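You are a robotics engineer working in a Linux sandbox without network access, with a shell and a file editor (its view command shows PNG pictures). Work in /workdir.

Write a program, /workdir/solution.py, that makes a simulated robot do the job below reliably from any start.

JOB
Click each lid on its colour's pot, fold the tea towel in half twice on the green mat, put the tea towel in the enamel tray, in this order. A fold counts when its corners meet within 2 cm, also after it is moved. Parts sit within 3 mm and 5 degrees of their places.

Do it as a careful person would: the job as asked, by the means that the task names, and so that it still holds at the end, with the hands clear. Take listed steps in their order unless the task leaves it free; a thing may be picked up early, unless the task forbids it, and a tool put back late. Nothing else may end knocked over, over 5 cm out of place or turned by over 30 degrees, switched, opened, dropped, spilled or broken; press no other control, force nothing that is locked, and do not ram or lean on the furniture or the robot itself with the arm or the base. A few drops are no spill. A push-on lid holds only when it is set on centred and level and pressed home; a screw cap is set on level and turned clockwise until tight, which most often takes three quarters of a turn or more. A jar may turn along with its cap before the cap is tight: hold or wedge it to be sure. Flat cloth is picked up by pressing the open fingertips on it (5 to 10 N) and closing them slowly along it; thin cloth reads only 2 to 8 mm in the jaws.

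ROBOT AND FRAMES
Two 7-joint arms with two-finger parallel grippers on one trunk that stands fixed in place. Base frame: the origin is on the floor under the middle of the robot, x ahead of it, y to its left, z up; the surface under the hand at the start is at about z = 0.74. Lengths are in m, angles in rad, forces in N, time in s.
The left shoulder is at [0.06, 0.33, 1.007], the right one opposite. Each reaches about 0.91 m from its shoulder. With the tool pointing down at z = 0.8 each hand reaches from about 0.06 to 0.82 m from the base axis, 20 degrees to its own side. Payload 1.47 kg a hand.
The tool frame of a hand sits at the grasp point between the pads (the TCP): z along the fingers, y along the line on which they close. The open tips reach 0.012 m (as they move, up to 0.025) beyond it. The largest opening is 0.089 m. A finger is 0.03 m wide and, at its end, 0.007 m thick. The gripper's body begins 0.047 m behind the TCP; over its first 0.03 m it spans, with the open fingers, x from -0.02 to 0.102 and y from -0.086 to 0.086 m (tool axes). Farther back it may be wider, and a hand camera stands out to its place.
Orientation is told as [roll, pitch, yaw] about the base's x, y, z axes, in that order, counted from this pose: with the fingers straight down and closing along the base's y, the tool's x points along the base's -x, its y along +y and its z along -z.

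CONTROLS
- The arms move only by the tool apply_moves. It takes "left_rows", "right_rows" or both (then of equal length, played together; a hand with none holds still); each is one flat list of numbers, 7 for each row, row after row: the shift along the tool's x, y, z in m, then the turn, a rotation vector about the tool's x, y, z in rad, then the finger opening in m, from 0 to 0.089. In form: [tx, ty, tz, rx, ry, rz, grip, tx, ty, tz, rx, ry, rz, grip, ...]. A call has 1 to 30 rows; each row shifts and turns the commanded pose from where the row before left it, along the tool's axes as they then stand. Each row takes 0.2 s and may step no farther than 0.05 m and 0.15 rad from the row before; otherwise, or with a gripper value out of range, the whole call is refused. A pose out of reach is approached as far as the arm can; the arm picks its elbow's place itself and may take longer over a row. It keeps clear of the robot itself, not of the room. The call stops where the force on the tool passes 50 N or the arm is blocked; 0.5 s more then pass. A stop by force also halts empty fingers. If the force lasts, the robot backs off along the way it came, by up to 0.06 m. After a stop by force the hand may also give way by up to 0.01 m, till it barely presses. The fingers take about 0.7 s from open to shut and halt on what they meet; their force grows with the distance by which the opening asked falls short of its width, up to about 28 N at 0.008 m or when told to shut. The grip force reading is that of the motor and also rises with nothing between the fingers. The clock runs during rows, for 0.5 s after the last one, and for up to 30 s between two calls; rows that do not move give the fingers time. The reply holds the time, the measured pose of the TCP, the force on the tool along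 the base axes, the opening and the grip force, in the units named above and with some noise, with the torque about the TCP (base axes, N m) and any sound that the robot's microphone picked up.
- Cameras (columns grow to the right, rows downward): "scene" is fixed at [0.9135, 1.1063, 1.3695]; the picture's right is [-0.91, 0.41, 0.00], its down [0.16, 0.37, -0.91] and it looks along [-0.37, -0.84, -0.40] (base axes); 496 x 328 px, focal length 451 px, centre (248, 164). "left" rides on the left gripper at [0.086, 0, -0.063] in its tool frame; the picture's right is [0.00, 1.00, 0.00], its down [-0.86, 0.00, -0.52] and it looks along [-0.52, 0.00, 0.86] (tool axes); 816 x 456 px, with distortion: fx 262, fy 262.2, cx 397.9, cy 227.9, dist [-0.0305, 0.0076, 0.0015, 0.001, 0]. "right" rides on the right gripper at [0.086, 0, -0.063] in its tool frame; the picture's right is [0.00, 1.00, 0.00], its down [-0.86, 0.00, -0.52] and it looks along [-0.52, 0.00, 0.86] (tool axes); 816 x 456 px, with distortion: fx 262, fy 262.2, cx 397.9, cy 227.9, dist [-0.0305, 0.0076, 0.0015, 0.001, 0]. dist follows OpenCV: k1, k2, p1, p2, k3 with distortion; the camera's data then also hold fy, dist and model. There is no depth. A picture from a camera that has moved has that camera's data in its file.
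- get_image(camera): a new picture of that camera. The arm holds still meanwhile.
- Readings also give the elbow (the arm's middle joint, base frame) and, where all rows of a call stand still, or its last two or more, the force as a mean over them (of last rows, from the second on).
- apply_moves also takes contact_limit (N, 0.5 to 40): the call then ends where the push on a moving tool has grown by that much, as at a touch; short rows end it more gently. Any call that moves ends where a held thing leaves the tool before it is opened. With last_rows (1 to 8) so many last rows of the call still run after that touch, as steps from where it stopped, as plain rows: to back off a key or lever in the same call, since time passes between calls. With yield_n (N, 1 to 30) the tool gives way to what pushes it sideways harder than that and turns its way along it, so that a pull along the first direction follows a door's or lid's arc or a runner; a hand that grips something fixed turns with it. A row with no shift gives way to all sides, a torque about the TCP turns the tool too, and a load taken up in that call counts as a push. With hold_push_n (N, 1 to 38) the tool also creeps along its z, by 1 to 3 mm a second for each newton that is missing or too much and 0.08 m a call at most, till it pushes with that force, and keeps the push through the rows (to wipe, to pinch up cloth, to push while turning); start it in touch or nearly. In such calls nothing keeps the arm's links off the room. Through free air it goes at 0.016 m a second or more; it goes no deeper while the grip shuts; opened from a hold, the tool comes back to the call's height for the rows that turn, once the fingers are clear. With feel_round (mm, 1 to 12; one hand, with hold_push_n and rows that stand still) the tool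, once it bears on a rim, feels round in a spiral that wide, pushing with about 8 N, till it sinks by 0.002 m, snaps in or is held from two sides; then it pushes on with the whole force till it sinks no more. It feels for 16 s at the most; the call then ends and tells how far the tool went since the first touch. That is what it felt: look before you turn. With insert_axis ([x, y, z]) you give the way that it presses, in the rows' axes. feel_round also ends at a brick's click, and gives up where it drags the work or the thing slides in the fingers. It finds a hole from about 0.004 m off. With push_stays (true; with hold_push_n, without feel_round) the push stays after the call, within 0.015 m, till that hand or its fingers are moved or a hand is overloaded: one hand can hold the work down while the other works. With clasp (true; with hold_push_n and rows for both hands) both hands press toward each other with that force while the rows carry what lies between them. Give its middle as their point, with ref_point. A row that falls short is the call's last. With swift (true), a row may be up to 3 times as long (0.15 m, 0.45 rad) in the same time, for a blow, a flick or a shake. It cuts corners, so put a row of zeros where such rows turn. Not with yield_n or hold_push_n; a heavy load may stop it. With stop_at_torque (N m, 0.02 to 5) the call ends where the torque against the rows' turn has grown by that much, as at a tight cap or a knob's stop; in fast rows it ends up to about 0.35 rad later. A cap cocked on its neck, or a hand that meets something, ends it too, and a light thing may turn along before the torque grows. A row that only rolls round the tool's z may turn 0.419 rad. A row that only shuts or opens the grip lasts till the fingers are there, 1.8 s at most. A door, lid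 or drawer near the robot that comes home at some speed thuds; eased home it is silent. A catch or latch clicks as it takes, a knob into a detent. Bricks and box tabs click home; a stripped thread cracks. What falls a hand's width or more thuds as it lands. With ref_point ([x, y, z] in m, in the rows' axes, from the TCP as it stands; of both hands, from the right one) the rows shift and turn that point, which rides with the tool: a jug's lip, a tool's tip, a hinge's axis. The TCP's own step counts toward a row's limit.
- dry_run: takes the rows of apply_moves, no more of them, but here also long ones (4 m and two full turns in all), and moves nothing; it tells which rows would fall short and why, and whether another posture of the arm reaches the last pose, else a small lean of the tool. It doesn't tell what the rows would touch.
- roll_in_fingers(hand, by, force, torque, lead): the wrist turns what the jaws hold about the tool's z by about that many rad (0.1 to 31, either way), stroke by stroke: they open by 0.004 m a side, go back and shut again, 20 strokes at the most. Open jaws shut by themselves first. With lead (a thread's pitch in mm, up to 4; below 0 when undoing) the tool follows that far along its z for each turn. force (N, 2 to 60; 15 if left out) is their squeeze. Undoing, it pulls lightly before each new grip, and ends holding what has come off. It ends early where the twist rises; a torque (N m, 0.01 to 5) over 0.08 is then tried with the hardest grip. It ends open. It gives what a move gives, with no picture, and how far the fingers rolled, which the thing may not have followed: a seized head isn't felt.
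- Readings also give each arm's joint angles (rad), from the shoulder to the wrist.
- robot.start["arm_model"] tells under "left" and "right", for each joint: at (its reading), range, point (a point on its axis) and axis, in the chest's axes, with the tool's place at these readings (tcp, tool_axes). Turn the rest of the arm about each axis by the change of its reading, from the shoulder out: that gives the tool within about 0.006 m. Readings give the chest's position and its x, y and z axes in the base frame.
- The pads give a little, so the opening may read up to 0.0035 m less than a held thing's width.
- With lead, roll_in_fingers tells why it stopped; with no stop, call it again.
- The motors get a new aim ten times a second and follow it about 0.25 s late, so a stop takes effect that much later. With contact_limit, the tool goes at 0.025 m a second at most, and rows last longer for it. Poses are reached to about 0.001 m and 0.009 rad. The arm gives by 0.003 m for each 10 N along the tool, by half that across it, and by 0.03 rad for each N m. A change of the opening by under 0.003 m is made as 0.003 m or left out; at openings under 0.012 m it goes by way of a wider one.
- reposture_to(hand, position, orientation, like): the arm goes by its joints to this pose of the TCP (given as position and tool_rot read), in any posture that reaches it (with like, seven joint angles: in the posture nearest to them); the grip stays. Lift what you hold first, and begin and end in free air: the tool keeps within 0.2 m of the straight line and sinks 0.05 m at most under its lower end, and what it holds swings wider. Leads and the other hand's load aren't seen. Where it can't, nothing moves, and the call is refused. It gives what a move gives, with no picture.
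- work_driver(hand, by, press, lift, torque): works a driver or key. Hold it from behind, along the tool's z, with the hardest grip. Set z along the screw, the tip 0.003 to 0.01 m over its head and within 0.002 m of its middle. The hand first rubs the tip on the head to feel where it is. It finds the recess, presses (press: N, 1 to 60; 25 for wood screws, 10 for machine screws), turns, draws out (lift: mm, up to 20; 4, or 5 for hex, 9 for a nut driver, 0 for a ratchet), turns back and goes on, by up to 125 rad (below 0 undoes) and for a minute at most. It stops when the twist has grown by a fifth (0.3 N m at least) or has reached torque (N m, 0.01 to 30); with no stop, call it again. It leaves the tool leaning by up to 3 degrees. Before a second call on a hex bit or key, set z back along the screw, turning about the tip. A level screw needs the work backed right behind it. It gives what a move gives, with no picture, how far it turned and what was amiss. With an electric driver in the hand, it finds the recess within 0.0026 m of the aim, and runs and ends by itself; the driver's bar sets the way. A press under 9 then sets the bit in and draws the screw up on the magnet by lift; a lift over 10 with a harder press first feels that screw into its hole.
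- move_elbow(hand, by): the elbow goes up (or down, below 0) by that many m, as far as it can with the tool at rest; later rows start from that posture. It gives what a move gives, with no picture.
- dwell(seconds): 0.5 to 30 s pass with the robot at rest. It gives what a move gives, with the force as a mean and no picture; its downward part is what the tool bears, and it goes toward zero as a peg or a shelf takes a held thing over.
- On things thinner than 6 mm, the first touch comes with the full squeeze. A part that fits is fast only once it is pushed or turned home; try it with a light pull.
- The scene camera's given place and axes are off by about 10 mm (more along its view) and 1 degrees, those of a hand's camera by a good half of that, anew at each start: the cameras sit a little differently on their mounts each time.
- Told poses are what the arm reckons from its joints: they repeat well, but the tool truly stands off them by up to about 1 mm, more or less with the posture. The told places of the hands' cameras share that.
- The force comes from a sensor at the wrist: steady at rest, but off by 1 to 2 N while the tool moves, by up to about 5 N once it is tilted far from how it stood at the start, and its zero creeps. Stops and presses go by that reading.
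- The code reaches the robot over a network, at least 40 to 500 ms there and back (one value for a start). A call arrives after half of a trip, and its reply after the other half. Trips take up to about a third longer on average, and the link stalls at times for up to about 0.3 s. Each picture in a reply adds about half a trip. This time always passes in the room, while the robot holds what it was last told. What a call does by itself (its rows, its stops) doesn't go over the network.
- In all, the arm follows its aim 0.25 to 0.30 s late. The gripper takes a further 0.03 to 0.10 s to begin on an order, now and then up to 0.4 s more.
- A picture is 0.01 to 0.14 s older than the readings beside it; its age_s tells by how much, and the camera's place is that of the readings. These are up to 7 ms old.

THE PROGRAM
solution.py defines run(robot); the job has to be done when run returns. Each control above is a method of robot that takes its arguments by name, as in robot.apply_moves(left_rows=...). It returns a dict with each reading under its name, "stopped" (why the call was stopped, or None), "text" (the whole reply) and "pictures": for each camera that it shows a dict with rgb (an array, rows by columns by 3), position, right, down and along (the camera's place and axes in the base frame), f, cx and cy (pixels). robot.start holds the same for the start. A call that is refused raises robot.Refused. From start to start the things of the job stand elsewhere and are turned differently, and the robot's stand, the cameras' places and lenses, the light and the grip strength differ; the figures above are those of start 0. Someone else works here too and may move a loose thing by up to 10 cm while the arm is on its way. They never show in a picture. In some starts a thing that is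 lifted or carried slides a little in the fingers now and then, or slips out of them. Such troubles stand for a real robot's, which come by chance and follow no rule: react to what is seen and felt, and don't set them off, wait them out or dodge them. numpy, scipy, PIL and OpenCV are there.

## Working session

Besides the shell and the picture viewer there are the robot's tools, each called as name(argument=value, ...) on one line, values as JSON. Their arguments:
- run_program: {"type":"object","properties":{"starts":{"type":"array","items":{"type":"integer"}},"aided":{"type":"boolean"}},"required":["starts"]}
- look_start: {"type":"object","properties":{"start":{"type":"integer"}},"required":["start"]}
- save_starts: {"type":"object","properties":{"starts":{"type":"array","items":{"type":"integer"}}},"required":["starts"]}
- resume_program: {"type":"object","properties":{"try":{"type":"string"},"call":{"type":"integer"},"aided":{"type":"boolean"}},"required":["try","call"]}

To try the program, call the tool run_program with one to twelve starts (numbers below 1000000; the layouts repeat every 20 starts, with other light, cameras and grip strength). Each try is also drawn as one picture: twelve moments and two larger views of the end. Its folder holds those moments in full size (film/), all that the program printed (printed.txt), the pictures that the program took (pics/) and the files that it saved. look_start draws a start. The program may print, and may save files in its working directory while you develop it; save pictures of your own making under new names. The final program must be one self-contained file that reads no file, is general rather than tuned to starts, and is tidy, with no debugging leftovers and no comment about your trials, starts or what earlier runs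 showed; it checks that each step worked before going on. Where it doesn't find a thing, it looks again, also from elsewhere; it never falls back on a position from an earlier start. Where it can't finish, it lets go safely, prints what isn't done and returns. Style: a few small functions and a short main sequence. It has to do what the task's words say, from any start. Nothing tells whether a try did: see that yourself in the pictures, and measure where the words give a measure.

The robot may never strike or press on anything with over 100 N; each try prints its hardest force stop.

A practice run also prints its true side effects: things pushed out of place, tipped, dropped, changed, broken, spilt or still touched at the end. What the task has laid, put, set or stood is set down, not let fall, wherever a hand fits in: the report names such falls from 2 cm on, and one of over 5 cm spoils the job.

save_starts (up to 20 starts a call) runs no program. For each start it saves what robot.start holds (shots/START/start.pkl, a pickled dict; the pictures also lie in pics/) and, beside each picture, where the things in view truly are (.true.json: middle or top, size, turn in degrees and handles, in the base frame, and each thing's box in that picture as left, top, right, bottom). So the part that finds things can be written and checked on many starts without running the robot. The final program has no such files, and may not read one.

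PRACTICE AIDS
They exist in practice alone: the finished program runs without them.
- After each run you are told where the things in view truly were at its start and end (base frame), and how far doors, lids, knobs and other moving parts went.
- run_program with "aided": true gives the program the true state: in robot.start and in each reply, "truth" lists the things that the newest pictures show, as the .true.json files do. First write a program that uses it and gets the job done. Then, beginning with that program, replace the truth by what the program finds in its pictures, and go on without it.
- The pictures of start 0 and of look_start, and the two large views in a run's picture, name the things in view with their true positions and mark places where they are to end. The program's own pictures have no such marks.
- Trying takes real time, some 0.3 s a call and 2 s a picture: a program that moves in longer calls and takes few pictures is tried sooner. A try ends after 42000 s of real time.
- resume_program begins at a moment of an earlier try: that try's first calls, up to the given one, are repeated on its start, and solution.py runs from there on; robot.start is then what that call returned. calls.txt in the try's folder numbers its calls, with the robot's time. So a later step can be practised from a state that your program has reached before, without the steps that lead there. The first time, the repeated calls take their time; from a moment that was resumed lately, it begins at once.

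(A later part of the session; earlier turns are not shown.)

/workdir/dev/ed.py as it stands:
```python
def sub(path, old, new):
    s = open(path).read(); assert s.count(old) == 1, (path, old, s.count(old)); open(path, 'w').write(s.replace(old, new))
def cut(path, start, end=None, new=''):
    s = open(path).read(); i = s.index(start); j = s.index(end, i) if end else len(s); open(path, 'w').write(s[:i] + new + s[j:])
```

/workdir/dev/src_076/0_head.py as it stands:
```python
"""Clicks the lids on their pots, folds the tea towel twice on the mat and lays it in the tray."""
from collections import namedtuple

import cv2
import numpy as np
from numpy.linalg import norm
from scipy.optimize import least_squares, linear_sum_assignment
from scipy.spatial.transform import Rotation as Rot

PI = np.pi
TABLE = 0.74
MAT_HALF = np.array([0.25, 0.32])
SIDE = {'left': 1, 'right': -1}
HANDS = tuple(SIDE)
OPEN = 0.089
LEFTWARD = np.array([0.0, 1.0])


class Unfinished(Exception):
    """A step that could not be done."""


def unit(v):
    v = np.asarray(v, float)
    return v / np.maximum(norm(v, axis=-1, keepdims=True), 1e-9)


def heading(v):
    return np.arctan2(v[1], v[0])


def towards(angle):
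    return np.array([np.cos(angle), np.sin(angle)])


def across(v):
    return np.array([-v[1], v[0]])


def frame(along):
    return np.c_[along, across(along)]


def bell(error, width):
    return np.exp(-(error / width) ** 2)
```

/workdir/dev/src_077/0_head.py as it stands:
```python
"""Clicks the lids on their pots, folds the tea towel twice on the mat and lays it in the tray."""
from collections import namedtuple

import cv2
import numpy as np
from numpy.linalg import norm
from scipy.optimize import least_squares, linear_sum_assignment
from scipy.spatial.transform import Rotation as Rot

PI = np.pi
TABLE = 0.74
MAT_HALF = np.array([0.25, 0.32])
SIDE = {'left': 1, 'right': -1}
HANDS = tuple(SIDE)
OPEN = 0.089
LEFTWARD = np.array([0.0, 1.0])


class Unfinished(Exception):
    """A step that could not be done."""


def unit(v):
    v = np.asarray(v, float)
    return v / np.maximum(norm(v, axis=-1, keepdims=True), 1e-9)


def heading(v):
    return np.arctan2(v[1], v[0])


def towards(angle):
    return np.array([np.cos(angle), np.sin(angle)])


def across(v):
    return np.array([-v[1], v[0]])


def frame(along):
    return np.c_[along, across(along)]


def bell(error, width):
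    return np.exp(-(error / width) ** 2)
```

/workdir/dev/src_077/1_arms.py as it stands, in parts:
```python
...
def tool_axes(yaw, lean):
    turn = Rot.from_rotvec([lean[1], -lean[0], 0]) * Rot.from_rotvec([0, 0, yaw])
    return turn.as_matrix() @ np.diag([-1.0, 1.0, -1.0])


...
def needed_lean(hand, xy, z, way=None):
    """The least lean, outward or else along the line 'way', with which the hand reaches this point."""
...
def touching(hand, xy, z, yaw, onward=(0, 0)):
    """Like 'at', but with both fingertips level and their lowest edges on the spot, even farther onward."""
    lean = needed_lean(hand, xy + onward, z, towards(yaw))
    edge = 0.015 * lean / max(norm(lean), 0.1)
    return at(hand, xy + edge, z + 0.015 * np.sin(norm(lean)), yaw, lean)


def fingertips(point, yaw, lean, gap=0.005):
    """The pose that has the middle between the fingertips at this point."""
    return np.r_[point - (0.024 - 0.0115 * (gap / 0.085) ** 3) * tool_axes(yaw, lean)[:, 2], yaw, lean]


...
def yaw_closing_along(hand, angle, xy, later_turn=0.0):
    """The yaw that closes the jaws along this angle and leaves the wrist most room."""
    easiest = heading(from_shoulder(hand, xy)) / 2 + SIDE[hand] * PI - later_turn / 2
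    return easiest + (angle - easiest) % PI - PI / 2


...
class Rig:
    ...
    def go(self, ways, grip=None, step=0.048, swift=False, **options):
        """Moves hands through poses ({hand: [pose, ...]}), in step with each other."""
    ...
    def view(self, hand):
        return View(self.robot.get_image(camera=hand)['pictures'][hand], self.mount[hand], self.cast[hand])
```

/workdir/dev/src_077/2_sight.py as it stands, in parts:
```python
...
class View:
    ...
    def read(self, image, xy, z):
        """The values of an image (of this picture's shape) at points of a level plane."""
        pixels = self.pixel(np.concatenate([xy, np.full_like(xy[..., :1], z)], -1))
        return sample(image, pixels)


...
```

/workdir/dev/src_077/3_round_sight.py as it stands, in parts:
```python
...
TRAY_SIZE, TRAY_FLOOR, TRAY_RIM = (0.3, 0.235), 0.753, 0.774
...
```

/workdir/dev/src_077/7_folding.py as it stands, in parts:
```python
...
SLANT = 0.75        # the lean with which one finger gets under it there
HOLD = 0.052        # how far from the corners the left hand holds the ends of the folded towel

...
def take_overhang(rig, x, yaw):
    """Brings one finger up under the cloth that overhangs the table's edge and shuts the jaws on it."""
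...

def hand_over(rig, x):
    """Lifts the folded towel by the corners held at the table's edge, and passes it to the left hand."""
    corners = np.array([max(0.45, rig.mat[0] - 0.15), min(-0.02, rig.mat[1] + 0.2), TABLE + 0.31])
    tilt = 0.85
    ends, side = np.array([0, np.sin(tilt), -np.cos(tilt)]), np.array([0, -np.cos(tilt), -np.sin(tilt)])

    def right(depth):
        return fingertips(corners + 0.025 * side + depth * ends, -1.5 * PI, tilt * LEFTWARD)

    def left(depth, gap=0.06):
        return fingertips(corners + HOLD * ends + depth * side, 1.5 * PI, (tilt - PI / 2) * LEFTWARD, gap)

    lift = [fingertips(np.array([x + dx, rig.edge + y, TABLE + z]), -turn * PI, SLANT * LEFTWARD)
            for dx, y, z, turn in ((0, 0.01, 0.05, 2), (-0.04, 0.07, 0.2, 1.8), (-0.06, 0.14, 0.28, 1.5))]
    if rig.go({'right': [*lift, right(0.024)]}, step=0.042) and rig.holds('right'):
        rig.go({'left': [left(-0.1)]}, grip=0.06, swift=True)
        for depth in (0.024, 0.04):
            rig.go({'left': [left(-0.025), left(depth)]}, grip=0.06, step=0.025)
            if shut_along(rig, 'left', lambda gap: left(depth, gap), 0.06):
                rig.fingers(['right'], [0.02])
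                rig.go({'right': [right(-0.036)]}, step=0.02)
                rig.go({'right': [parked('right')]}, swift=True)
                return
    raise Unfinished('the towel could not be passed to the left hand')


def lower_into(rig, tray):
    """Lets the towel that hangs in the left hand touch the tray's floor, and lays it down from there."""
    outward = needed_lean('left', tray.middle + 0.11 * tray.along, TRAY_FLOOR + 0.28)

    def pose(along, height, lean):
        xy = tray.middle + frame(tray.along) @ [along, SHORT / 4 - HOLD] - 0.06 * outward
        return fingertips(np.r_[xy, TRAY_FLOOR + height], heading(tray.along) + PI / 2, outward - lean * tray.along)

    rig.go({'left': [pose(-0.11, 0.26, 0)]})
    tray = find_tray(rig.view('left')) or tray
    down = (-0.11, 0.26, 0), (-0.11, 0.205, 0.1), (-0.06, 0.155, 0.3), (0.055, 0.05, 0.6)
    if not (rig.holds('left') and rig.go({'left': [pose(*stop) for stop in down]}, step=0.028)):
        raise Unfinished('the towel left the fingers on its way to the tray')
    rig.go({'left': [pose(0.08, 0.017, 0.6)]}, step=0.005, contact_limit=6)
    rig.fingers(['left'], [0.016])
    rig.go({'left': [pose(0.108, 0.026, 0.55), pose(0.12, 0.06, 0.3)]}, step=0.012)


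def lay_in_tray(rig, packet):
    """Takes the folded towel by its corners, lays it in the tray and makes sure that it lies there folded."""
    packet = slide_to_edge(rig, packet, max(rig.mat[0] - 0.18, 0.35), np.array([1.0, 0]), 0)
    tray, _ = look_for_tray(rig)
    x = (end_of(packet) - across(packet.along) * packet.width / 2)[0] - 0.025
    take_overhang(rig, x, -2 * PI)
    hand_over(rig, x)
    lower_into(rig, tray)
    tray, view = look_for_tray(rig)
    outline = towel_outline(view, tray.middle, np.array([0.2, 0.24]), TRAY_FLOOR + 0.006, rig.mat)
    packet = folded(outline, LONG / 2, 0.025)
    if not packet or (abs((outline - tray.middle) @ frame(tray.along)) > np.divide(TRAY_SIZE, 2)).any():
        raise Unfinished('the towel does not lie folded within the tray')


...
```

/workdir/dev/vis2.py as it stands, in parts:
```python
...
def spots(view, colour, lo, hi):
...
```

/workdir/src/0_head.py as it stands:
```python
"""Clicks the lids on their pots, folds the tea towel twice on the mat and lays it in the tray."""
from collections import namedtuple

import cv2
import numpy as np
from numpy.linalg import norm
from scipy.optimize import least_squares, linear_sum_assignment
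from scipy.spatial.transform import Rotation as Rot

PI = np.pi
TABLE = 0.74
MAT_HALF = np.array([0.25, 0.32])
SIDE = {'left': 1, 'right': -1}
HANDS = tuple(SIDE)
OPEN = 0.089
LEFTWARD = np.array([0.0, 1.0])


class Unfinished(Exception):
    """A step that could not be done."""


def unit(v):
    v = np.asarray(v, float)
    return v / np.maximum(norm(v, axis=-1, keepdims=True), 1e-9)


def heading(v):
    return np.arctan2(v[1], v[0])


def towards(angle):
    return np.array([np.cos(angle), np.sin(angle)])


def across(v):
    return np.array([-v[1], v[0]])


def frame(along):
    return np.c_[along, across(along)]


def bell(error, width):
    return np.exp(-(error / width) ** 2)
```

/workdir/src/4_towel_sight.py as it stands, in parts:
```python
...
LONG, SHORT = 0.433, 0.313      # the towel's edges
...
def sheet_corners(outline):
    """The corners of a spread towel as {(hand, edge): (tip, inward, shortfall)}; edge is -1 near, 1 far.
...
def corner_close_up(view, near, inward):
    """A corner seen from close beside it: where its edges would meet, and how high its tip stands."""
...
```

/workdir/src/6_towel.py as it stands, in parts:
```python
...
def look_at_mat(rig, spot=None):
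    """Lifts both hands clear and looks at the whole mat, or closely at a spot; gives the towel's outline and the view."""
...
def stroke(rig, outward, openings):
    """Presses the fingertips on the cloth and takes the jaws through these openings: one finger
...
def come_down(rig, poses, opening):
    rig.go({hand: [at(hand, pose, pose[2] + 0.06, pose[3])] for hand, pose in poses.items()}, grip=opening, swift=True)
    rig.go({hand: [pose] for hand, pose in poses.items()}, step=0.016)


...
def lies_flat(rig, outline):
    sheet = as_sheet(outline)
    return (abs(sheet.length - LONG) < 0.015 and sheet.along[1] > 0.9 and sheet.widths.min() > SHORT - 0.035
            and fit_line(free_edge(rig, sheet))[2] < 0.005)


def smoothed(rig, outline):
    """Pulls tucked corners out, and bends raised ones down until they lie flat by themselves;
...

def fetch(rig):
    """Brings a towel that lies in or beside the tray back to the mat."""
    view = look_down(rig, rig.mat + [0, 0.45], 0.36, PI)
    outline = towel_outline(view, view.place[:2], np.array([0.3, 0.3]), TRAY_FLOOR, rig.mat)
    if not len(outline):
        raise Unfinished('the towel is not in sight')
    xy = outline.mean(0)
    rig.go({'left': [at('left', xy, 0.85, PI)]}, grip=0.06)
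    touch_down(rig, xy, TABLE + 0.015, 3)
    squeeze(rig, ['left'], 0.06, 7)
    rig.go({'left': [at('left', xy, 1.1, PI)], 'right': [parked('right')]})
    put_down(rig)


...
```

```bash
cd /workdir; cat dev/wrap.py dev/nl.sh dev/full.sh dev/mk.sh dev/boot.py dev/ed.py dev/sh.sh dev/cv.py; cat dev/src_077/6_towel.py | sed -n '1,70p;125,165p'
```

```text
# ======== development wrapper
import pickle as _pickle, time as _time
_LOG = open('log.txt', 'w'); LIDLOG = [False]
def log(*a): print(*a, file=_LOG, flush=True)
def _short(v):
    if isinstance(v, np.ndarray): return str(v.round(4).tolist()) if v.size < 13 else '<%s>' % (v.shape,)
    if isinstance(v, (float, np.floating)): return '%.4f' % v
    if isinstance(v, dict): return '{' + ', '.join('%s: %s' % (k, _short(x)) for k, x in v.items()) + '}'
    if isinstance(v, (list, tuple)): return '(' + ', '.join(map(_short, v[:8])) + ')'
    if isinstance(v, (Rig, View)): return type(v).__name__
    return str(v)
def _towel(r):
    T = [x for x in r.get('truth') or [] if x['name'] == 'tea towel']
    if not T: return ''
    C = np.array(T[0]['own_corners'])
    return 'D%s Z%s C%s' % ([int(1e3 * norm(C[i] - C[j])) for i, j in ((0, 3), (1, 2), (0, 1), (2, 3), (0, 2), (1, 3))], [int(round(1e3 * (z - 0.74))) for z in C[:, 2]], str(np.round(1e3 * C).astype(int).tolist()).replace(' ', ''))
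class _Proxy:
    def __init__(s, robot): s._r = robot; s.start = robot.start; s.Refused = robot.Refused; s.n = 0; s.k = 0; s.rig = None
    def __getattr__(s, name):
        f = getattr(s._r, name)
        if name == 'dry_run': return f
        def call(**kw):
            t = _time.time(); r = f(**kw); s.k += 1
            if name == 'get_image':
                s.n += 1; _pickle.dump(r, open('shot%03d_%s.pkl' % (s.n, kw['camera']), 'wb'))
                T = [x for x in r.get('truth') or [] if x['name'] == 'tea towel']; extra = ''
                if T:
                    C = np.array(T[0]['own_corners'])
                    extra = '%s open %.2f d %s' % (C.tolist(), T[0]['lies_open'], [int(1e3 * norm(C[i] - C[j])) for i, j in ((0, 3), (1, 2), (0, 1), (2, 3), (0, 2), (1, 3))])
                if LIDLOG[0]: extra = ' '.join('%s t%d' % (x['centre'], x['tilt']) for x in sorted(r.get('truth') or [], key=lambda x: x.get('centre', [0, 0])[1]) if x['name'] in ('pot lid', 'finger paint set'))
                log('  #%d shot%03d_%s' % (s.k, s.n, kw['camera']), extra)
            else:
                hs = [h for h in HANDS if h + '_rows' in kw or kw.get('hand') == h]
                log('  #%d t=%.1f real %.0f' % (s.k, r['time_s'], _time.time() - t), *['%s %s %s F%s gap %.4f %s' % (h[0], r[h + '_position'], np.round(r[h + '_tool_rot'], 2).tolist(), r[h + '_wrist_force'], r[h + '_finger_gap'], r[h + '_gripper_force']) for h in hs],
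                    {k: v for k, v in kw.items() if 'rows' not in k and k != 'swift'} or '', r['stopped'] or '', *[l for l in r['text'].split('\n') if 'heard' in l or 'short' in l or 'felt' in l or 'feel' in l], '' if LIDLOG[0] else _towel(r))
            return r
        return call
def _trace(name):
    f = globals()[name]
    def g(*a, **kw):
        log('>', name, ', '.join(_short(x) for x in a if not isinstance(x, (Rig, View))))
        if name == 'click_lids': LIDLOG[0] = True
        try: r = f(*a, **kw)
        except Unfinished as e: log('! MISHAP', name, e); raise
        finally:
            if name == 'click_lids': LIDLOG[0] = False
        log('<', name, _short(r))
        if name == 'true_up': log('mount', a[0].mount['left'].round(4))
        if name == 'calibrate': log('cast', a[0].cast); log('mat', np.r_[a[0].mount['left'], a[0].mount['right'], a[0].mat].round(4))
        return r
    globals()[name] = g
for _n in TRACE: _trace(_n)
_run = run
def run(robot):
    try: _run(_Proxy(robot))
    except Unfinished as e: log('UNFINISHED', e)
    except Exception:
        import traceback; log(traceback.format_exc()); raise
#!/bin/bash
# no-lid build: nl.sh ROUNDS ATTEMPTS [extra...]
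cd /workdir; r=$1; a=$2; shift; shift; cat dev/nolid.py "$@" > /tmp/extra.py; dev/full.sh /tmp/extra.py
sed -i "s/for _ in range(30):/for _ in range($r):/; s/for attempt in range(5):/for attempt in range($a):/" solution.py
#!/bin/bash
cd /workdir; cat src/8_main.py $1 > /tmp/x.py
dev/mk.sh /tmp/x.py "calibrate click_lids look_for_set fit_lid pick_lid seat_lid press_lid look_for_edge spread fetch lay_out drag_out smooth smoothed pinch_tips best_pair fold_first fold_second slide_to_edge folded top_layer_end take_overhang turn_over_end hand_over find_tray lower_into lay_in_tray $2"
#!/bin/bash
# usage: mk.sh main.py "traced names"
cd /workdir; { cat src/[0-7]_*.py; cat $1; echo "TRACE = '$2'.split()"; cat dev/wrap.py; } > solution.py; python3 -m pyflakes solution.py 2>/dev/null; python3 -c "import ast;ast.parse(open('/workdir/solution.py').read())"
import re as _re, os as _os
def boot(robot, rundir):
    L = open('/workdir/runs/%s/log.txt' % rundir).read(); x = np.array(_re.findall(r'\nmat \[([^\]]*)\]', L)[-1].split(), float)
    rig = Rig(robot); rig.mount = {'left': x[:6], 'right': x[6:12]}; rig.mat = x[12:14]
    m = _re.findall(r"\ncast .*?\[(.*?)\].*?\[(.*?)\]", L)
    rig.cast = dict(zip(HANDS, [np.array(c.split(','), float) for c in m[-1]])) if m else {'left': np.array([0.04, -0.02]), 'right': np.array([0.0, 0.0])}
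    for h in HANDS: rig.grip[h] = 0 if rig.gap(h) < 0.013 else rig.gap(h)
    return rig
def sub(path, old, new):
    s = open(path).read(); assert s.count(old) == 1, (path, old, s.count(old)); open(path, 'w').write(s.replace(old, new))
def cut(path, start, end=None, new=''):
    s = open(path).read(); i = s.index(start); j = s.index(end, i) if end else len(s); open(path, 'w').write(s[:i] + new + s[j:])
#!/bin/bash
sed -E 's/stopped in row.*(got|one)/STOP/; s/real [0-9]+ //; s/ C\[\[.*//; s/F\[[^]]*\] //g; s/\] \[[^]]*\] gap/] g/g' $1/log.txt | cut -c1-${2:-200}
"""corner vectors by layer: NL FL FR NR (as they lay before fold 1), relative to their mean, at the stages"""
import sys,re,numpy as np
def stages(d):
    L=open(d+'/log.txt').read().split('\n'); idx=[i for i,l in enumerate(L) if l.startswith('> fold_first')]
    if not idx: return None
    def C(l):
        m=re.search(r' C(\[\[.*\]\])',l)
        if m: return np.array(eval(m.group(1)),float)
        m=re.search(r'shot\d+_\w+ (\[\[.*\]\])',l)
        if m: return np.array(eval(m.group(1)))*1e3
    i0=idx[-1]; k=i0
    while C(L[k]) is None: k-=1
    c=C(L[k]); r=c-c.mean(0); order=[int(np.argmax(r[:,:2]@w)) for w in((-1,1),(1,1),(1,-1),(-1,-1))]
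    out=[('flat',c[order])]; last=c
    for l in L[i0:]:
        if C(l) is not None: last=C(l)
        if l[:2] in('< ','! '):
            n=l.split()[1]
            if n in('fold_first','slide_to_edge','take_overhang','turn_over_end','fold_second','hand_over','lower_into','lay_in_tray'): out.append((n,last[order]))
            if n=='MISHAP': out.append(('MISHAP '+' '.join(l.split()[2:]),last[order]))
    return order,out
def fmt(v): return '('+','.join('%3d'%round(x) for x in v)+')'
if __name__=='__main__':
  for d in sys.argv[1:]:
    s=stages(d)
    if not s: print('==',d,'no fold'); continue
    print('==',d,s[0])
    for n,c in s[1]:
        if n=='flat': print('  flat z',(c[:,2]-740).round().astype(int), 'edges',[int(np.linalg.norm(c[i]-c[(i+1)%4])) for i in range(4)])
        elif np.ptp(c,axis=0).max()>150: print('  %-14s L F-N'%n,fmt(c[1]-c[0]),' R F-N',fmt(c[2]-c[3]),'z',(c[:,2]-740).round().astype(int))
        else: print('  %-14s'%n,*[fmt(v-c[0]) for v in c[1:]],'z0 %d'%(c[0,2]-740),'max %d'%max(np.linalg.norm(a-b) for a in c for b in c))
# ---------------------------------------------------------------- handling the towel

def work_spot(rig):
    """Where the middle of the towel's near edge is laid: on the mat and in reach of both hands."""
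    return max(rig.mat[0] - MAT_HALF[0] + 0.02, 0.37), rig.mat[1] + 0.02


def look_at_mat(rig, spot=None):
    """Lifts both hands clear and looks at the whole mat, or closely at a spot; gives the towel's outline and the view."""
    xy, height = ([max(rig.mat[0] - 0.05, 0.46), rig.mat[1]], 0.5) if spot is None else (spot - [0.02, 0], 0.3)
    aims = {'left': at('left', rig.mat + [-0.1, 0.5], 1.02, PI), 'right': camera_over(xy, height, -PI)}
    rig.go({hand: [rig.nudged(hand, z=max(0, 0.9 - rig.pose(hand)[2])), aims[hand]] for hand in HANDS},
           grip=OPEN, swift=True)
    view = rig.view('right')
    return towel_outline(view, rig.mat, MAT_HALF + 0.1, TABLE + 0.003, rig.mat), view


def squeeze(rig, hands, opening, force):
    """Presses the open fingertips on the cloth and closes them slowly."""
    gaps = [opening, *np.arange(opening, 0.0135, -0.005), 0, 0, 0, 0]
    rig.grip.update(dict.fromkeys(hands, 0))
    rows = [[0.0002 * (-1) ** k, 0, 0, 0, 0, 0, gap] for k, gap in enumerate(gaps)]
    rig.play(dict.fromkeys(hands, rows), hold_push_n=force)


def widen(rig, outward, opening, force=6):
    """Presses the fingertips on the cloth and parts them: one stays, one strokes it {hand: outward}."""
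    rows = {}
    for hand, way in outward.items():
        pose = rig.pose(hand)
        gaps = np.r_[[rig.grip[hand]] * 3, np.linspace(max(rig.grip[hand] + 0.005, 0.014), opening, 10), opening]
        path = np.c_[np.outer(gaps / 2, way), -0.0115 * (gaps / 0.085) ** 3] @ tool_axes(pose[3], pose[4:])
        path[1::2, 0] += 0.0002
        rows[hand] = np.c_[np.diff(path, axis=0), np.zeros((len(gaps) - 1, 3)), gaps[1:]]
    rig.grip.update(dict.fromkeys(outward, opening))
    rig.play(rows, hold_push_n=force)
    rig.go({hand: [rig.pose(hand) + [0, 0, 0.04, 0, 0, 0]] for hand in outward})


def come_down(rig, poses, opening):
    rig.go({hand: [at(hand, pose, pose[2] + 0.06, pose[3])] for hand, pose in poses.items()}, grip=opening, swift=True)
    rig.go({hand: [pose] for hand, pose in poses.items()}, step=0.016)


def pinch(rig, spots, opening=0.045, force=7):
    """Pinches up the cloth at {hand: (xy, yaw)}; tells whether every hand got some."""
    come_down(rig, {hand: touching(hand, xy, TABLE + 0.03, yaw) for hand, (xy, yaw) in spots.items()}, opening)
    squeeze(rig, spots, opening, force)
    return rig.holds(*spots)


def smooth(rig, corners):
    """Pulls the creases out of corners {hand: (tip, inward, _)}, then strokes their tips flat."""
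    outward = {hand: -inward for hand, (_, inward, _) in corners.items()}
    for inset, opening, tilt in ((0.028, 0.045, 0), (0.04, 0.014, 0.035)):
        poses = {}
        for hand, (tip, inward, _) in corners.items():
            yaw = yaw_closing_along(hand, heading(inward), tip)
            poses[hand] = touching(hand, tip + inset * inward, TABLE + 0.029, yaw, -0.035 * inward)
            poses[hand][4:] -= tilt * inward
        come_down(rig, poses, opening)
        widen(rig, outward, 0.085)


def pinch_tips(rig, found, turn):
    """Pinches {hand: tip}, a little deeper after a miss; the wrists keep room for a later turn."""
    for inset in (0.024, 0.033):
        pinch(rig, {hand: (pinch_point(tip, inset), yaw_closing_along(hand, heading(tip.inward), tip.place, turn))
                    for hand, tip in found.items() if not rig.holds(hand)})
        if rig.holds(*found):
    farthest = 0.06 + np.sqrt(0.85 ** 2 - (middle - 0.13) ** 2)
    start, end = (near - 0.11, near + depth) if way > 0 else (min(near + depth + 0.135, farthest), near + 0.025)
    top = TABLE + depth + 0.035
    path = (start, top + 0.04), (start + 0.01 * way, top), (end - 0.04 * way, TABLE + 0.055), (end, TABLE + 0.034)
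    if not rig.holds(*HANDS) or not rig.go(poses(*path)) or not rig.holds(*HANDS):
        return False
    if way > 0 or depth < SHORT / 2:
        let_go(rig, HANDS, (0.025 * way, 0))
    else:
        closing = {hand: across(towards(yaw[hand])) for hand in HANDS}
        widen(rig, {hand: line * np.sign(line @ [-1, SIDE[hand]]) for hand, line in closing.items()}, 0.055)
    rig.free_edge = -way
    return True


def free_edge(rig, sheet):
    return sheet.near if rig.free_edge < 0 else sheet.far


def lies_flat(rig, outline):
    sheet = as_sheet(outline)
    return (abs(sheet.length - LONG) < 0.015 and sheet.along[1] > 0.9 and sheet.widths.min() > SHORT - 0.035
            and fit_line(free_edge(rig, sheet))[2] < 0.005)


def smoothed(rig, outline):
    """Smooths the corners of the spread towel; gives its outline once they all lie square, else None."""
    due = sheet_corners(outline)
    for _ in range(3):
        for edge in (-1, 1):
            corners = {hand: due[hand, edge] for hand in HANDS if (hand, edge) in due}
            if corners:
                smooth(rig, corners)
        outline, _ = look_at_mat(rig)
        if not len(outline) or not lies_flat(rig, outline):
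            return None
        due = {key: corner for key, corner in sheet_corners(outline).items() if corner[2] > 0.009}
        if not due:
            return outline
    return None
```

```bash
cd /workdir; awk '/^import re as _re/,/^TRACE/' solution.py; ls runs | tail -20; cat dev/nolid.py; cat dev/crop.py dev/cw.py dev/flat.py
```

```text
import re as _re, os as _os
def boot(robot, rundir):
    L = open('/workdir/runs/%s/log.txt' % rundir).read(); x = np.array(_re.findall(r'\nmat \[([^\]]*)\]', L)[-1].split(), float)
    rig = Rig(robot); rig.mount = {'left': x[:6], 'right': x[6:12]}; rig.mat = x[12:14]
    m = _re.findall(r"\ncast .*?\[(.*?)\].*?\[(.*?)\]", L)
    rig.cast = dict(zip(HANDS, [np.array(c.split(','), float) for c in m[-1]])) if m else {'left': np.array([0.04, -0.02]), 'right': np.array([0.0, 0.0])}
    for h in HANDS: rig.grip[h] = 0 if rig.gap(h) < 0.013 else rig.gap(h)
    return rig
def true_corners(rig):
    return np.array([x for x in rig.last['truth'] if x['name'] == 'tea towel'][0]['own_corners'])
def ideal(C, k):
    a, b, o = C[(k + 1) % 4][:2], C[(k - 1) % 4][:2], C[(k + 2) % 4][:2]
    p = a + b - o
    return p, unit(unit(a - p) + unit(b - p))
def run(robot):
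    rig = boot(robot, '077_start178'); rig.free_edge = 1
    for depth in (0.014, 0.011, 0.008, 0.005, 0.002):
        outline, _ = look_at_mat(rig)
        cs = sheet_corners(outline); C = true_corners(rig)
        log('T depth', depth, 'z', (1e3 * (C[:, 2] - TABLE)).round(), 'ideal', ideal(C, 3)[0], 'seen', cs['left', 1].place, 'tip', C[3], 'FR', C[2], cs['right', 1].place)
        g = 0.044
        smooth(rig, {k: (c.place + (g + depth - 0.007) * c.inward, c.inward) for k, c in cs.items() if k[1] > 0}, (0.014, g, g - 0.021, 0.06))
        rig.view('left'); rig.view('right')
    C = true_corners(rig); log('T', C)
TRACE = ''.split()
076_start151
076_start154
076_start157
077_start160
077_start161
077_start162
077_start163
077_start165
077_start166
077_start167
077_start169
077_start171
077_start174
077_start177
077_start178
078_start178
079_start178
080_start178
081_start178
082_start178
import os as _os2
START = int(_os2.getcwd().split('start')[-1])
def click_lids(rig): pass
import sys,re,pickle,glob,cv2,numpy as np
sys.path.insert(0,'/workdir/dev')
from v import sheet
def crop(f,half=95,sc=2.2):
    r=pickle.load(open(f,'rb')); p=list(r['pictures'].values())[0]
    T=[x for x in r['truth'] if x['name']=='tea towel'][0]; C=np.array(T['own_corners'])
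    A=np.array([p[k] for k in('right','down','along')]); 
    def px(P):
        l=(P-p['position'])@A.T; return cv2.projectPoints(l.reshape(-1,3),np.zeros(3),np.zeros(3),np.array([[p['f'],0,p['cx']],[0,p['fy'],p['cy']],[0,0,1.]]),np.array(p['dist'],float))[0][:,0]
    c=px(np.array([T['centre']])*0.6+0.4*C.mean(0))[0].astype(int)
    im=cv2.copyMakeBorder(p['rgb'][:,:,::-1],200,200,200,200,cv2.BORDER_CONSTANT)[c[1]+200-half:c[1]+200+half,c[0]+200-half:c[0]+200+half]
    im=cv2.resize(im,None,fx=sc,fy=sc,interpolation=cv2.INTER_CUBIC)
    for k,q in enumerate((px(C)-c+half+0.5)*sc): cv2.circle(im,tuple(q.astype(int)),2,[(0,0,255),(255,0,0),(0,160,0),(0,0,0)][k],-1)
    return im
if __name__=='__main__':
    cols=int(sys.argv[1]); back=[int(x) for x in sys.argv[2].split(',')]; ims=[];lab=[]
    for d in sys.argv[3:]:
        fs=sorted(glob.glob(d+'/shot*.pkl'))
        for b in back: ims.append(crop(fs[-b],120,1.75)); lab.append(d[-8:]+' '+fs[-b].split('/')[-1][:7])
    sheet(ims,cols,1,lab)
"""per call corner vectors from a given stage on"""
import sys,re,numpy as np
from cv import stages,fmt
key=sys.argv[1]
for d in sys.argv[2:]:
    order=stages(d)[0]; L=open(d+'/log.txt').read().split('\n'); i0=max(i for i,l in enumerate(L) if l.startswith('> '+key)); print('==',d)
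    for l in L[i0:]:
        if l[:2]=='> ' and l.split()[1] not in('folded','find_tray','top_layer_end'): print(l[:30])
        m=re.search(r' C(\[\[.*\]\])',l)
        if m:
            c=np.array(eval(m.group(1)),float)[order]; g=re.findall(r'([lr]) \[\S+ \S+ \S+\] \[[^\]]*\] F\[[^\]]*\] gap (\S+)',l)
            if np.ptp(c,axis=0).max()>150: print('  ',l.split()[0],'L F-N',fmt(c[1]-c[0]),' R F-N',fmt(c[2]-c[3]),g)
            else: print('  ',l.split()[0],fmt(c[0]-[0,0,740]),*[fmt(v-c[0]) for v in c[1:]],'max %d'%max(np.linalg.norm(a-b) for a in c for b in c),g)
"""plan views of the flat state before fold 1, contrast enhanced"""
import sys
exec(open('/workdir/dev/p0.py').read())
ims=[];labs=[]
for d in sys.argv[3:]:
    L=open('/workdir/runs/%s/log.txt'%d).read(); i=L.rindex('> fold_first'); n=int(re.findall(r'shot(\d+)_right',L[:i])[-1])
    for k in eval(sys.argv[2]):
        v,C=shot(d,n+k); c=C.mean(0)[:2]; im=plan(v,c,np.array([0.18,0.24]),TABLE+0.003,0.00085,[(p,q) for p,q in zip(C,COL)])
        ims.append(im); labs.append('%s/%d z%s'%(d[-3:],n+k,((C[:,2]-0.74)*1e3).round().astype(int)))
sheet(ims,int(sys.argv[1]),1.0,labs)
```

```bash
cd /workdir; cat > /tmp/e.py <<'EOF'
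import sys; sys.path.insert(0,'dev')
from ed import *
p='src/6_towel.py'
cut(p,'def smooth(rig','def pinch_tips', '''def stroke_outward(rig, spots, openings, tilt=0.0):
    """Strokes the cloth from {hand: (xy, inward)}; the jaws come down at the first of the openings."""
    poses = {}
    for hand, (xy, inward) in spots.items():
        poses[hand] = touching(hand, xy, TABLE + 0.029, yaw_closing_along(hand, heading(inward), xy), -0.035 * inward)
        poses[hand][4:] -= tilt * inward
    come_down(rig, poses, openings[0])
    stroke(rig, {hand: -inward for hand, (_, inward) in spots.items()}, openings[1:])


def smooth(rig, corners):
    """Pulls the creases out of corners {hand: (tip, inward)}, and bends down those that stand up
    again; tells whether they lie flat."""
    for inset, openings, tilt in ((0.028, (0.045, 0.085), 0), (0.04, (0.014, 0.085), 0.035)):
        stroke_outward(rig, {hand: (tip + inset * inward, inward) for hand, (tip, inward) in corners.items()}, openings, tilt)
    for inset in (0.043, 0.041, 0.044, 0.042, None):
        seen = {hand: corner_close_up(rig.view(hand), *corner) for hand, corner in corners.items()}
        corners = {hand: (place, corners[hand][1]) for hand, (place, lift) in seen.items() if lift > 0.005}
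        if not corners or not inset:
            return all(lift < 0.009 for _, lift in seen.values())
        stroke_outward(rig, {hand: (place + inset * inward, inward) for hand, (place, inward) in corners.items()},
                       (0.014, 0.044, 0.023, 0.085))


''')
cut(p,'def smoothed(rig','def fetch', '''def smoothed(rig, outline):
    """Smooths the corners of the spread towel; gives its outline once they all lie flat and square, else None."""
    due = sheet_corners(outline)
    for _ in range(2):
        for edge in sorted({edge for _, edge in due}):
            if not smooth(rig, {hand: due[hand, edge][:2] for hand in HANDS if (hand, edge) in due}):
                return None
        outline, _ = look_at_mat(rig)
        if not len(outline) or not lies_flat(rig, outline):
            return None
        due = {key: corner for key, corner in sheet_corners(outline).items() if corner[2] > 0.009}
        if not due:
            return outline
    return None


''')
EOF
python3 /tmp/e.py; grep -n "FL\|^T " runs/082_start178/log.txt | cut -c1-260; python3 dev/cv.py runs/077_start169 runs/077_start161 runs/077_start174 runs/077_start178
```

```text
3:T depth 0.014 z [ 1.  4.  3. 14.] ideal [0.661 0.124] seen [0.6678341  0.12484728] tip [0.662 0.118 0.754] FR [ 0.676 -0.311  0.743] [ 0.67700887 -0.30971575]
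12:T depth 0.011 z [ 1.  5.  2. 12.] ideal [0.671 0.122] seen [0.67539148 0.12329926] tip [0.672 0.121 0.752] FR [ 0.679 -0.313  0.742] [ 0.67647314 -0.31082767]
21:T depth 0.008 z [ 1.  5.  2. 10.] ideal [0.679 0.122] seen [0.68209087 0.12475799] tip [0.682 0.123 0.75 ] FR [ 0.683 -0.313  0.742] [ 0.68185544 -0.30925742]
30:T depth 0.005 z [ 1.  5.  3. 10.] ideal [0.686 0.126] seen [0.69068468 0.12608953] tip [0.689 0.125 0.75 ] FR [ 0.686 -0.31   0.743] [ 0.68520198 -0.3101187 ]
39:T depth 0.002 z [1. 5. 2. 7.] ideal [0.691 0.124] seen [0.69266773 0.12513253] tip [0.691 0.124 0.747] FR [ 0.689 -0.312  0.742] [ 0.68704406 -0.31037435]
46:T [[ 0.379  0.127  0.741]
== runs/077_start169 [1, 2, 3, 0]
  flat z [ 8  2 18  5] edges [310, 424, 308, 429]
  fold_first     L F-N (  3,  9,  1)  R F-N ( -4, 17, 20) z [ 5  6 21  1]
  slide_to_edge  L F-N (  4,  8,  1)  R F-N ( -4, 13, 30) z [  5   6  20 -10]
  take_overhang  L F-N (  3,  9,  1)  R F-N (  0, 21, 16) z [ 5  6 23  7]
  turn_over_end  (  2,  7,  2) (-10,-17,  5) ( -3, -1, 27) z0 4 max 28
  fold_second    (  2,  7,  2) (-10,-17,  5) ( -3, -1, 27) z0 4 max 28
  slide_to_edge  (  6, -4,  1) (-19,  6,  9) ( -1, -4, 32) z0 -9 max 32
  take_overhang  (  5, -8,  8) (-21,  1,  0) ( -2,-11, 15) z0 18 max 28
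  hand_over      (  2, -5, 10) ( -1,-11,-17) ( -3,-16,  9) z0 289 max 27
  lower_into     ( -9, 10, -1) (  0,-13, -6) (-15, 21,-14) z0 28 max 38
  lay_in_tray    ( -9, 10, -1) (  0,-13, -6) (-15, 21,-14) z0 28 max 38
== runs/077_start161 [3, 0, 1, 2]
  flat z [1 2 1 1] edges [313, 428, 314, 437]
  fold_first     L F-N (  3, -1,  8)  R F-N (  1,  8,  2) z [ 2 10  3  1]
  slide_to_edge  L F-N (  3, -2,  8)  R F-N (  2,  6,  9) z [ 3 11  3 -6]
  take_overhang  L F-N (  3, -1,  8)  R F-N (  1,  6, -2) z [ 3 11  9 11]
  turn_over_end  (  3, -1,  7) (  0,-11, 10) ( -2, -4,  9) z0 1 max 14
  fold_second    (  3, -1,  7) (  0,-11, 10) ( -2, -4,  9) z0 1 max 14
  slide_to_edge  ( -1, -6,  5) (-13, -5, 11) ( -5, -2, 11) z0 -9 max 17
  take_overhang  (  0, -3,  5) (-10, -3,  6) ( -7, -3,  8) z0 22 max 12
  hand_over      ( -5, -8,  1) ( -7,-17, -7) ( -9,-15, -3) z0 296 max 19
  lower_into     ( -5, -1, -4) ( -7,-12, -8) ( -1,  9, -8) z0 22 max 21
  MISHAP lay_in_tray the towel does not lie folded within the tray ( -5, -1, -4) ( -7,-12, -8) ( -1,  9, -8) z0 22 max 21
== runs/077_start174 [0, 3, 2, 1]
  flat z [1 1 6 1] edges [312, 435, 311, 433]
  fold_first     L F-N (  1, -5,  2)  R F-N (  0, -2,  5) z [1 3 6 1]
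  slide_to_edge  L F-N (  1, -5,  2)  R F-N (  0, -4,  5) z [ 1  3  0 -5]
  take_overhang  L F-N (  1, -4,  2)  R F-N (  0,  3, 10) z [ 1  3 24 14]
  turn_over_end  (  1, -4,  1) ( -1, -5,  3) ( -1, -8,  6) z0 1 max 10
  fold_second    (  1, -4,  1) ( -1, -5,  3) ( -1, -8,  6) z0 1 max 10
  slide_to_edge  ( -5, -1,  1) ( -7, -1,  4) (-10, -3,  9) z0 -9 max 13
  take_overhang  ( -4, -2,  3) ( -6, -2,  5) ( -9, -2,  6) z0 24 max 11
  hand_over      (  2, -3, -2) (  2, -6, -3) ( -1,-12, -6) z0 301 max 13
  lower_into     ( -1, -2, -1) ( -1, -2, -3) (  0, -4, -6) z0 20 max 7
  MISHAP lay_in_tray the towel does not lie folded within the tray ( -1, -2, -1) ( -1, -2, -3) (  0, -4, -6) z0 20 max 7
== runs/077_start178 [0, 3, 2, 1]
  flat z [ 1 14  3  4] edges [311, 429, 310, 435]
  fold_first     L F-N ( -1, -7, 12)  R F-N (  1, -1, 11) z [ 3 15 14  3]
  slide_to_edge  L F-N ( -1, -7, 12)  R F-N (  3, -4,  8) z [ 3 15  2 -6]
  take_overhang  L F-N ( -1, -8, 12)  R F-N (  5,  2, 11) z [ 3 15 21 10]
  turn_over_end  (  2, -4,  0) (  1, -1,  5) ( -5, -5, 10) z0 2 max 12
  fold_second    (  2, -4,  0) (  1, -1,  5) ( -5, -5, 10) z0 2 max 12
  slide_to_edge  ( -4, -2,  0) ( -2, -3,  4) ( -5,  2, 12) z0 -6 max 13
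  take_overhang  ( -4, -2,  3) ( -2, -3,  5) ( -6, -3,  6) z0 23 max 9
  hand_over      (  0, -7, -3) ( -4, -9,  0) (-13,-16, -6) z0 298 max 21
  lower_into     ( -4, -4,  0) ( -6,  0, -2) ( -7, -3, -8) z0 22 max 11
  lay_in_tray    ( -4, -4,  0) ( -6,  0, -2) ( -7, -3, -8) z0 22 max 11
```

```bash
cd /workdir; cat > /tmp/t.py <<'EOF'
exec(open('/workdir/src/0_head.py').read()+open('/workdir/src/1_arms.py').read())
for k,m in {0:(0.5,-0.22),1:(0.6,-0.22),5:(0.55,-0.17),7:(0.65,-0.17),9:(0.6,-0.32),11:(0.55,-0.12),14:(0.75,-0.17)}.items():
    t=np.add(m,(0.05,0.49))
    print(k,[needed_lean('left',t+[-0.01,y],0.753+z,np.array([1.,0])).round(2) for y,z in((0.11,0.28),(-0.11,0.26),(-0.11,0.205),(0.08,0.017),(0.12,0.06))])
EOF
python3 /tmp/t.py; cat dev/reach.py | head -60
```

```text
0 [array([0., 0.]), array([0., 0.]), array([0., 0.]), array([0., 0.]), array([0., 0.])]
1 [array([0., 0.]), array([0., 0.]), array([0., 0.]), array([0., 0.]), array([0., 0.])]
5 [array([0., 0.]), array([0., 0.]), array([0., 0.]), array([0., 0.]), array([0., 0.])]
7 [array([0., 0.]), array([0., 0.]), array([0., 0.]), array([0., 0.]), array([0., 0.])]
9 [array([0., 0.]), array([0., 0.]), array([0., 0.]), array([0., 0.]), array([0., 0.])]
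11 [array([0., 0.]), array([0., 0.]), array([0., 0.]), array([0., 0.]), array([0., 0.])]
14 [array([0.32, 0.  ]), array([0.3, 0. ]), array([0.24, 0.  ]), array([0.1, 0. ]), array([0.12, 0.  ])]
exec(open('/workdir/dev/p0.py').read())
import kin, inspect
class FR(Rig):
    def __init__(s, mat):
        s.mat = np.array(mat); s.edge = mat[1] - 0.35; s.grip = dict(left=OPEN, right=OPEN); s.P = {h: parked(h) for h in HANDS}; s.q = dict(left=None, right=None); s.rep = {}; s.last = {'stopped': None}
    def pose(s, h): return s.P[h].copy()
    def holds(s, *h): return True
    def view(s, h): return None
    def play(s, rows, **kw): return True
    def go(s, ways, grip=None, **kw):
        who = inspect.stack()[1].function
        for h, poses in ways.items():
            for k, p in enumerate(poses):
                s.P[h] = np.array(p); R = tool_axes(p[3], p[4:]); axis = R[:, 2]
                w = np.r_[from_shoulder(h, p), p[2] - 1.007] - 0.247 * axis
                r = np.hypot(norm(np.cross(w, axis)) - 0.076, w @ axis)
                q, e = kin.ik(h, p[:3], R, s.q[h], it=40)
                if e > 0.002: q, e = kin.ik(h, p[:3], R, None, it=120)
                s.q[h] = q
                q7 = SIDE[h] * (p[3] - heading(w[:2])) - PI
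                if e > 0.002 or r > 0.625 or abs(q7) > 2.7: print('   ', who, h, k, p.round(2), 'r %.3f e %.3f q7 %.2f' % (r, e, q7), q.round(1))
        return True
find_tray = lambda v: None
for mat in ((0.5,-0.22),(0.6,-0.22),(0.5,-0.27),(0.55,-0.17),(0.5,-0.12),(0.65,-0.17),(0.6,-0.32),(0.55,-0.12),(0.75,-0.17),(0.45,-0.22)):
    print(mat); rig = FR(mat)
    rig.go({'right': [camera_over(rig.mat + [-0.12, -0.35], 0.25, -PI), camera_over(np.add(work_spot(rig), [SHORT / 4 - 0.02, 0]), 0.3, -PI)]})
    x = max(rig.mat[0] - 0.14, 0.42); strip = Box(np.array([x, rig.edge - OVERHANG + LONG / 2]), LEFTWARD, LONG, SHORT / 2)
    slide(rig, np.add(work_spot(rig), [SHORT / 4, -0.13]), strip.middle - [0, 0.13], 0)
    rig.go({'right': [touching('right', strip.middle - [0, 0.13], TABLE + 0.022, -PI / 2), camera_over(strip.middle - [0.02, 0], 0.3, -PI)]})
    take_overhang(rig, x + 0.005, -PI); turn_over_end(rig, strip, np.array([x + 0.005, rig.edge - 0.004]))
    px = max(rig.mat[0] - 0.17, 0.35); aim = np.array([px, rig.edge - OVERHANG + 0.08])
    slide(rig, strip.middle + [0, 0.108], aim, -PI / 2)
    rig.go({'right': [touching('right', aim, TABLE + 0.022, -1.5 * PI), camera_over(aim - [0.02, 0], 0.3, -PI)]})
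    take_overhang(rig, px + 0.083, -2 * PI); hand_over(rig, px + 0.083)
    lower_into(rig, Box(rig.mat + [0.05, 0.49], LEFTWARD, 0.3, 0.235))
```

```bash
cd /workdir; cat > /tmp/e.py <<'EOF'
import sys; sys.path.insert(0,'dev')
from ed import *
p='src/7_folding.py'
sub(p,"HOLD = 0.052 ","HOLD = 0.068 ")
sub(p,'''def hand_over(rig, x):
    """Lifts the folded towel by the corners held at the table's edge, and passes it to the left hand."""''','''def hand_over(rig, x, outward):
    """Lifts the folded towel by the corners held at the table's edge, and passes it to the left hand,
    in which it will hang straight when that leans outward by so much."""''')
sub(p,"(tilt - PI / 2) * LEFTWARD, gap)","(tilt + outward - PI / 2) * LEFTWARD, gap)")
cut(p,'def lower_into','    rig.go({\'left\': [pose(-0.11, 0.26, 0)]})','''def lower_into(rig, tray, outward):
    """Lets the towel that hangs in the left hand touch the tray's floor, and lays it down from there."""
    def pose(along, height, lean):
        xy = tray.middle + frame(tray.along) @ [along, SHORT / 4 - HOLD]
        yaw = heading(tray.along) + (PI + lean * outward) / 2
        return fingertips(np.r_[xy, TRAY_FLOOR + height], yaw, -frame(tray.along) @ [lean, outward])

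''')
sub(p,'''    take_overhang(rig, x, -2 * PI)
    hand_over(rig, x)
    lower_into(rig, tray)
''','''    outward = norm(needed_lean('left', tray.middle - 0.11 * tray.along, TRAY_FLOOR + 0.26))
    take_overhang(rig, x, -2 * PI)
    hand_over(rig, x, outward)
    lower_into(rig, tray, outward)
''')
EOF
python3 /tmp/e.py
cat > /tmp/t.py <<'EOF'
exec(open('/workdir/src/0_head.py').read()+open('/workdir/src/1_arms.py').read())
b=0.3
for a in (0,0.3,0.6):
    R=tool_axes(PI/2+(PI+a*b)/2, -frame(LEFTWARD)@[a,b]); print(a,(R@[np.cos(b),0,np.sin(b)]).round(3),(R@[np.cos(b),0,-np.sin(b)]).round(3))
EOF
python3 /tmp/t.py; sed -i 's/hand_over(rig, px + 0.083)/hand_over(rig, px + 0.083, b)/; s/0.3, 0.235))/0.3, 0.235), b)/; s/    print(mat); rig = FR(mat)/    print(mat); rig = FR(mat); b = norm(needed_lean("left", rig.mat + [0.05, 0.38], TRAY_FLOOR + 0.26))/' dev/reach.py; python3 dev/reach.py
sed -i 's/ smooth smoothed / smooth corner_close_up smoothed /' dev/full.sh; dev/nl.sh 9 1
```

```text
0 [ 1. -0.  0.] [ 0.825 -0.     0.565]
0.3 [ 1.    -0.003 -0.004] [0.828 0.169 0.535]
0.6 [ 1.    -0.011 -0.015] [0.836 0.318 0.448]
(0.5, -0.22)
(0.6, -0.22)
(0.5, -0.27)
(0.55, -0.17)
(0.5, -0.12)
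(0.65, -0.17)
    lower_into left 0 [ 0.69  0.21  1.04  3.14  0.    0.  ] r 0.629 e 0.000 q7 0.19 [ 0.2  0.7 -0.   0.9  0.   1.6  0.2]
    lower_into left 0 [ 0.69  0.21  1.04  3.14  0.    0.  ] r 0.629 e 0.000 q7 0.19 [ 0.2  0.7 -0.   0.9  0.   1.6  0.2]
(0.6, -0.32)
    take_overhang right 0 [ 0.51 -0.7   0.85 -6.28  0.    0.75] r 0.644 e 0.000 q7 2.27 [-0.9  1.2 -0.   0.6  0.5  1.9  2.3]
    take_overhang right 0 [ 0.51 -0.69  0.75 -6.28  0.    0.75] r 0.635 e 0.000 q7 2.28 [-0.9  1.2 -0.   0.8  0.5  1.7  2.2]
    lower_into left 0 [ 0.64  0.06  1.04  3.14  0.    0.  ] r 0.628 e 0.000 q7 0.44 [ 0.4  0.7 -0.   0.9  0.   1.6  0.4]
    lower_into left 0 [ 0.64  0.06  1.04  3.14  0.    0.  ] r 0.628 e 0.000 q7 0.44 [ 0.4  0.7 -0.   0.9  0.   1.6  0.4]
(0.55, -0.12)
(0.75, -0.17)
    turn_over_end right 1 [ 0.62 -0.07  0.82 -3.14 -0.   -0.7 ] r 0.627 e 0.000 q7 0.65 [ 0.7  1.1  0.   0.9 -0.5  1.6  0.7]
    take_overhang right 0 [ 0.66 -0.55  0.85 -6.28  0.    0.75] r 0.650 e 0.001 q7 2.57 [-0.6  1.3  0.3  0.4  0.4  1.8  2.6]
    take_overhang right 0 [ 0.66 -0.54  0.75 -6.28  0.    0.75] r 0.645 e 0.000 q7 2.58 [-0.6  1.4  0.1  0.6  0.6  1.6  2.5]
    take_overhang right 1 [ 0.66 -0.51  0.75 -6.28  0.    0.75] r 0.627 e 0.000 q7 2.62 [-0.5  1.2  0.   0.9  0.6  1.5  2.4]
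    hand_over right 0 [ 0.66 -0.53  0.81 -6.28  0.    0.75] r 0.634 e 0.000 q7 2.60 [-0.5  1.2  0.   0.8  0.6  1.6  2.5]
    lower_into left 0 [ 0.78  0.21  1.04  3.14  0.34  0.  ] r 0.625 e 0.000 q7 0.19 [ 0.2  0.7  0.   0.9 -0.1  1.2  0.2]
    lower_into left 0 [ 0.78  0.21  1.04  3.14  0.34  0.  ] r 0.625 e 0.000 q7 0.19 [ 0.2  0.7  0.   0.9 -0.1  1.2  0.2]
(0.45, -0.22)
```

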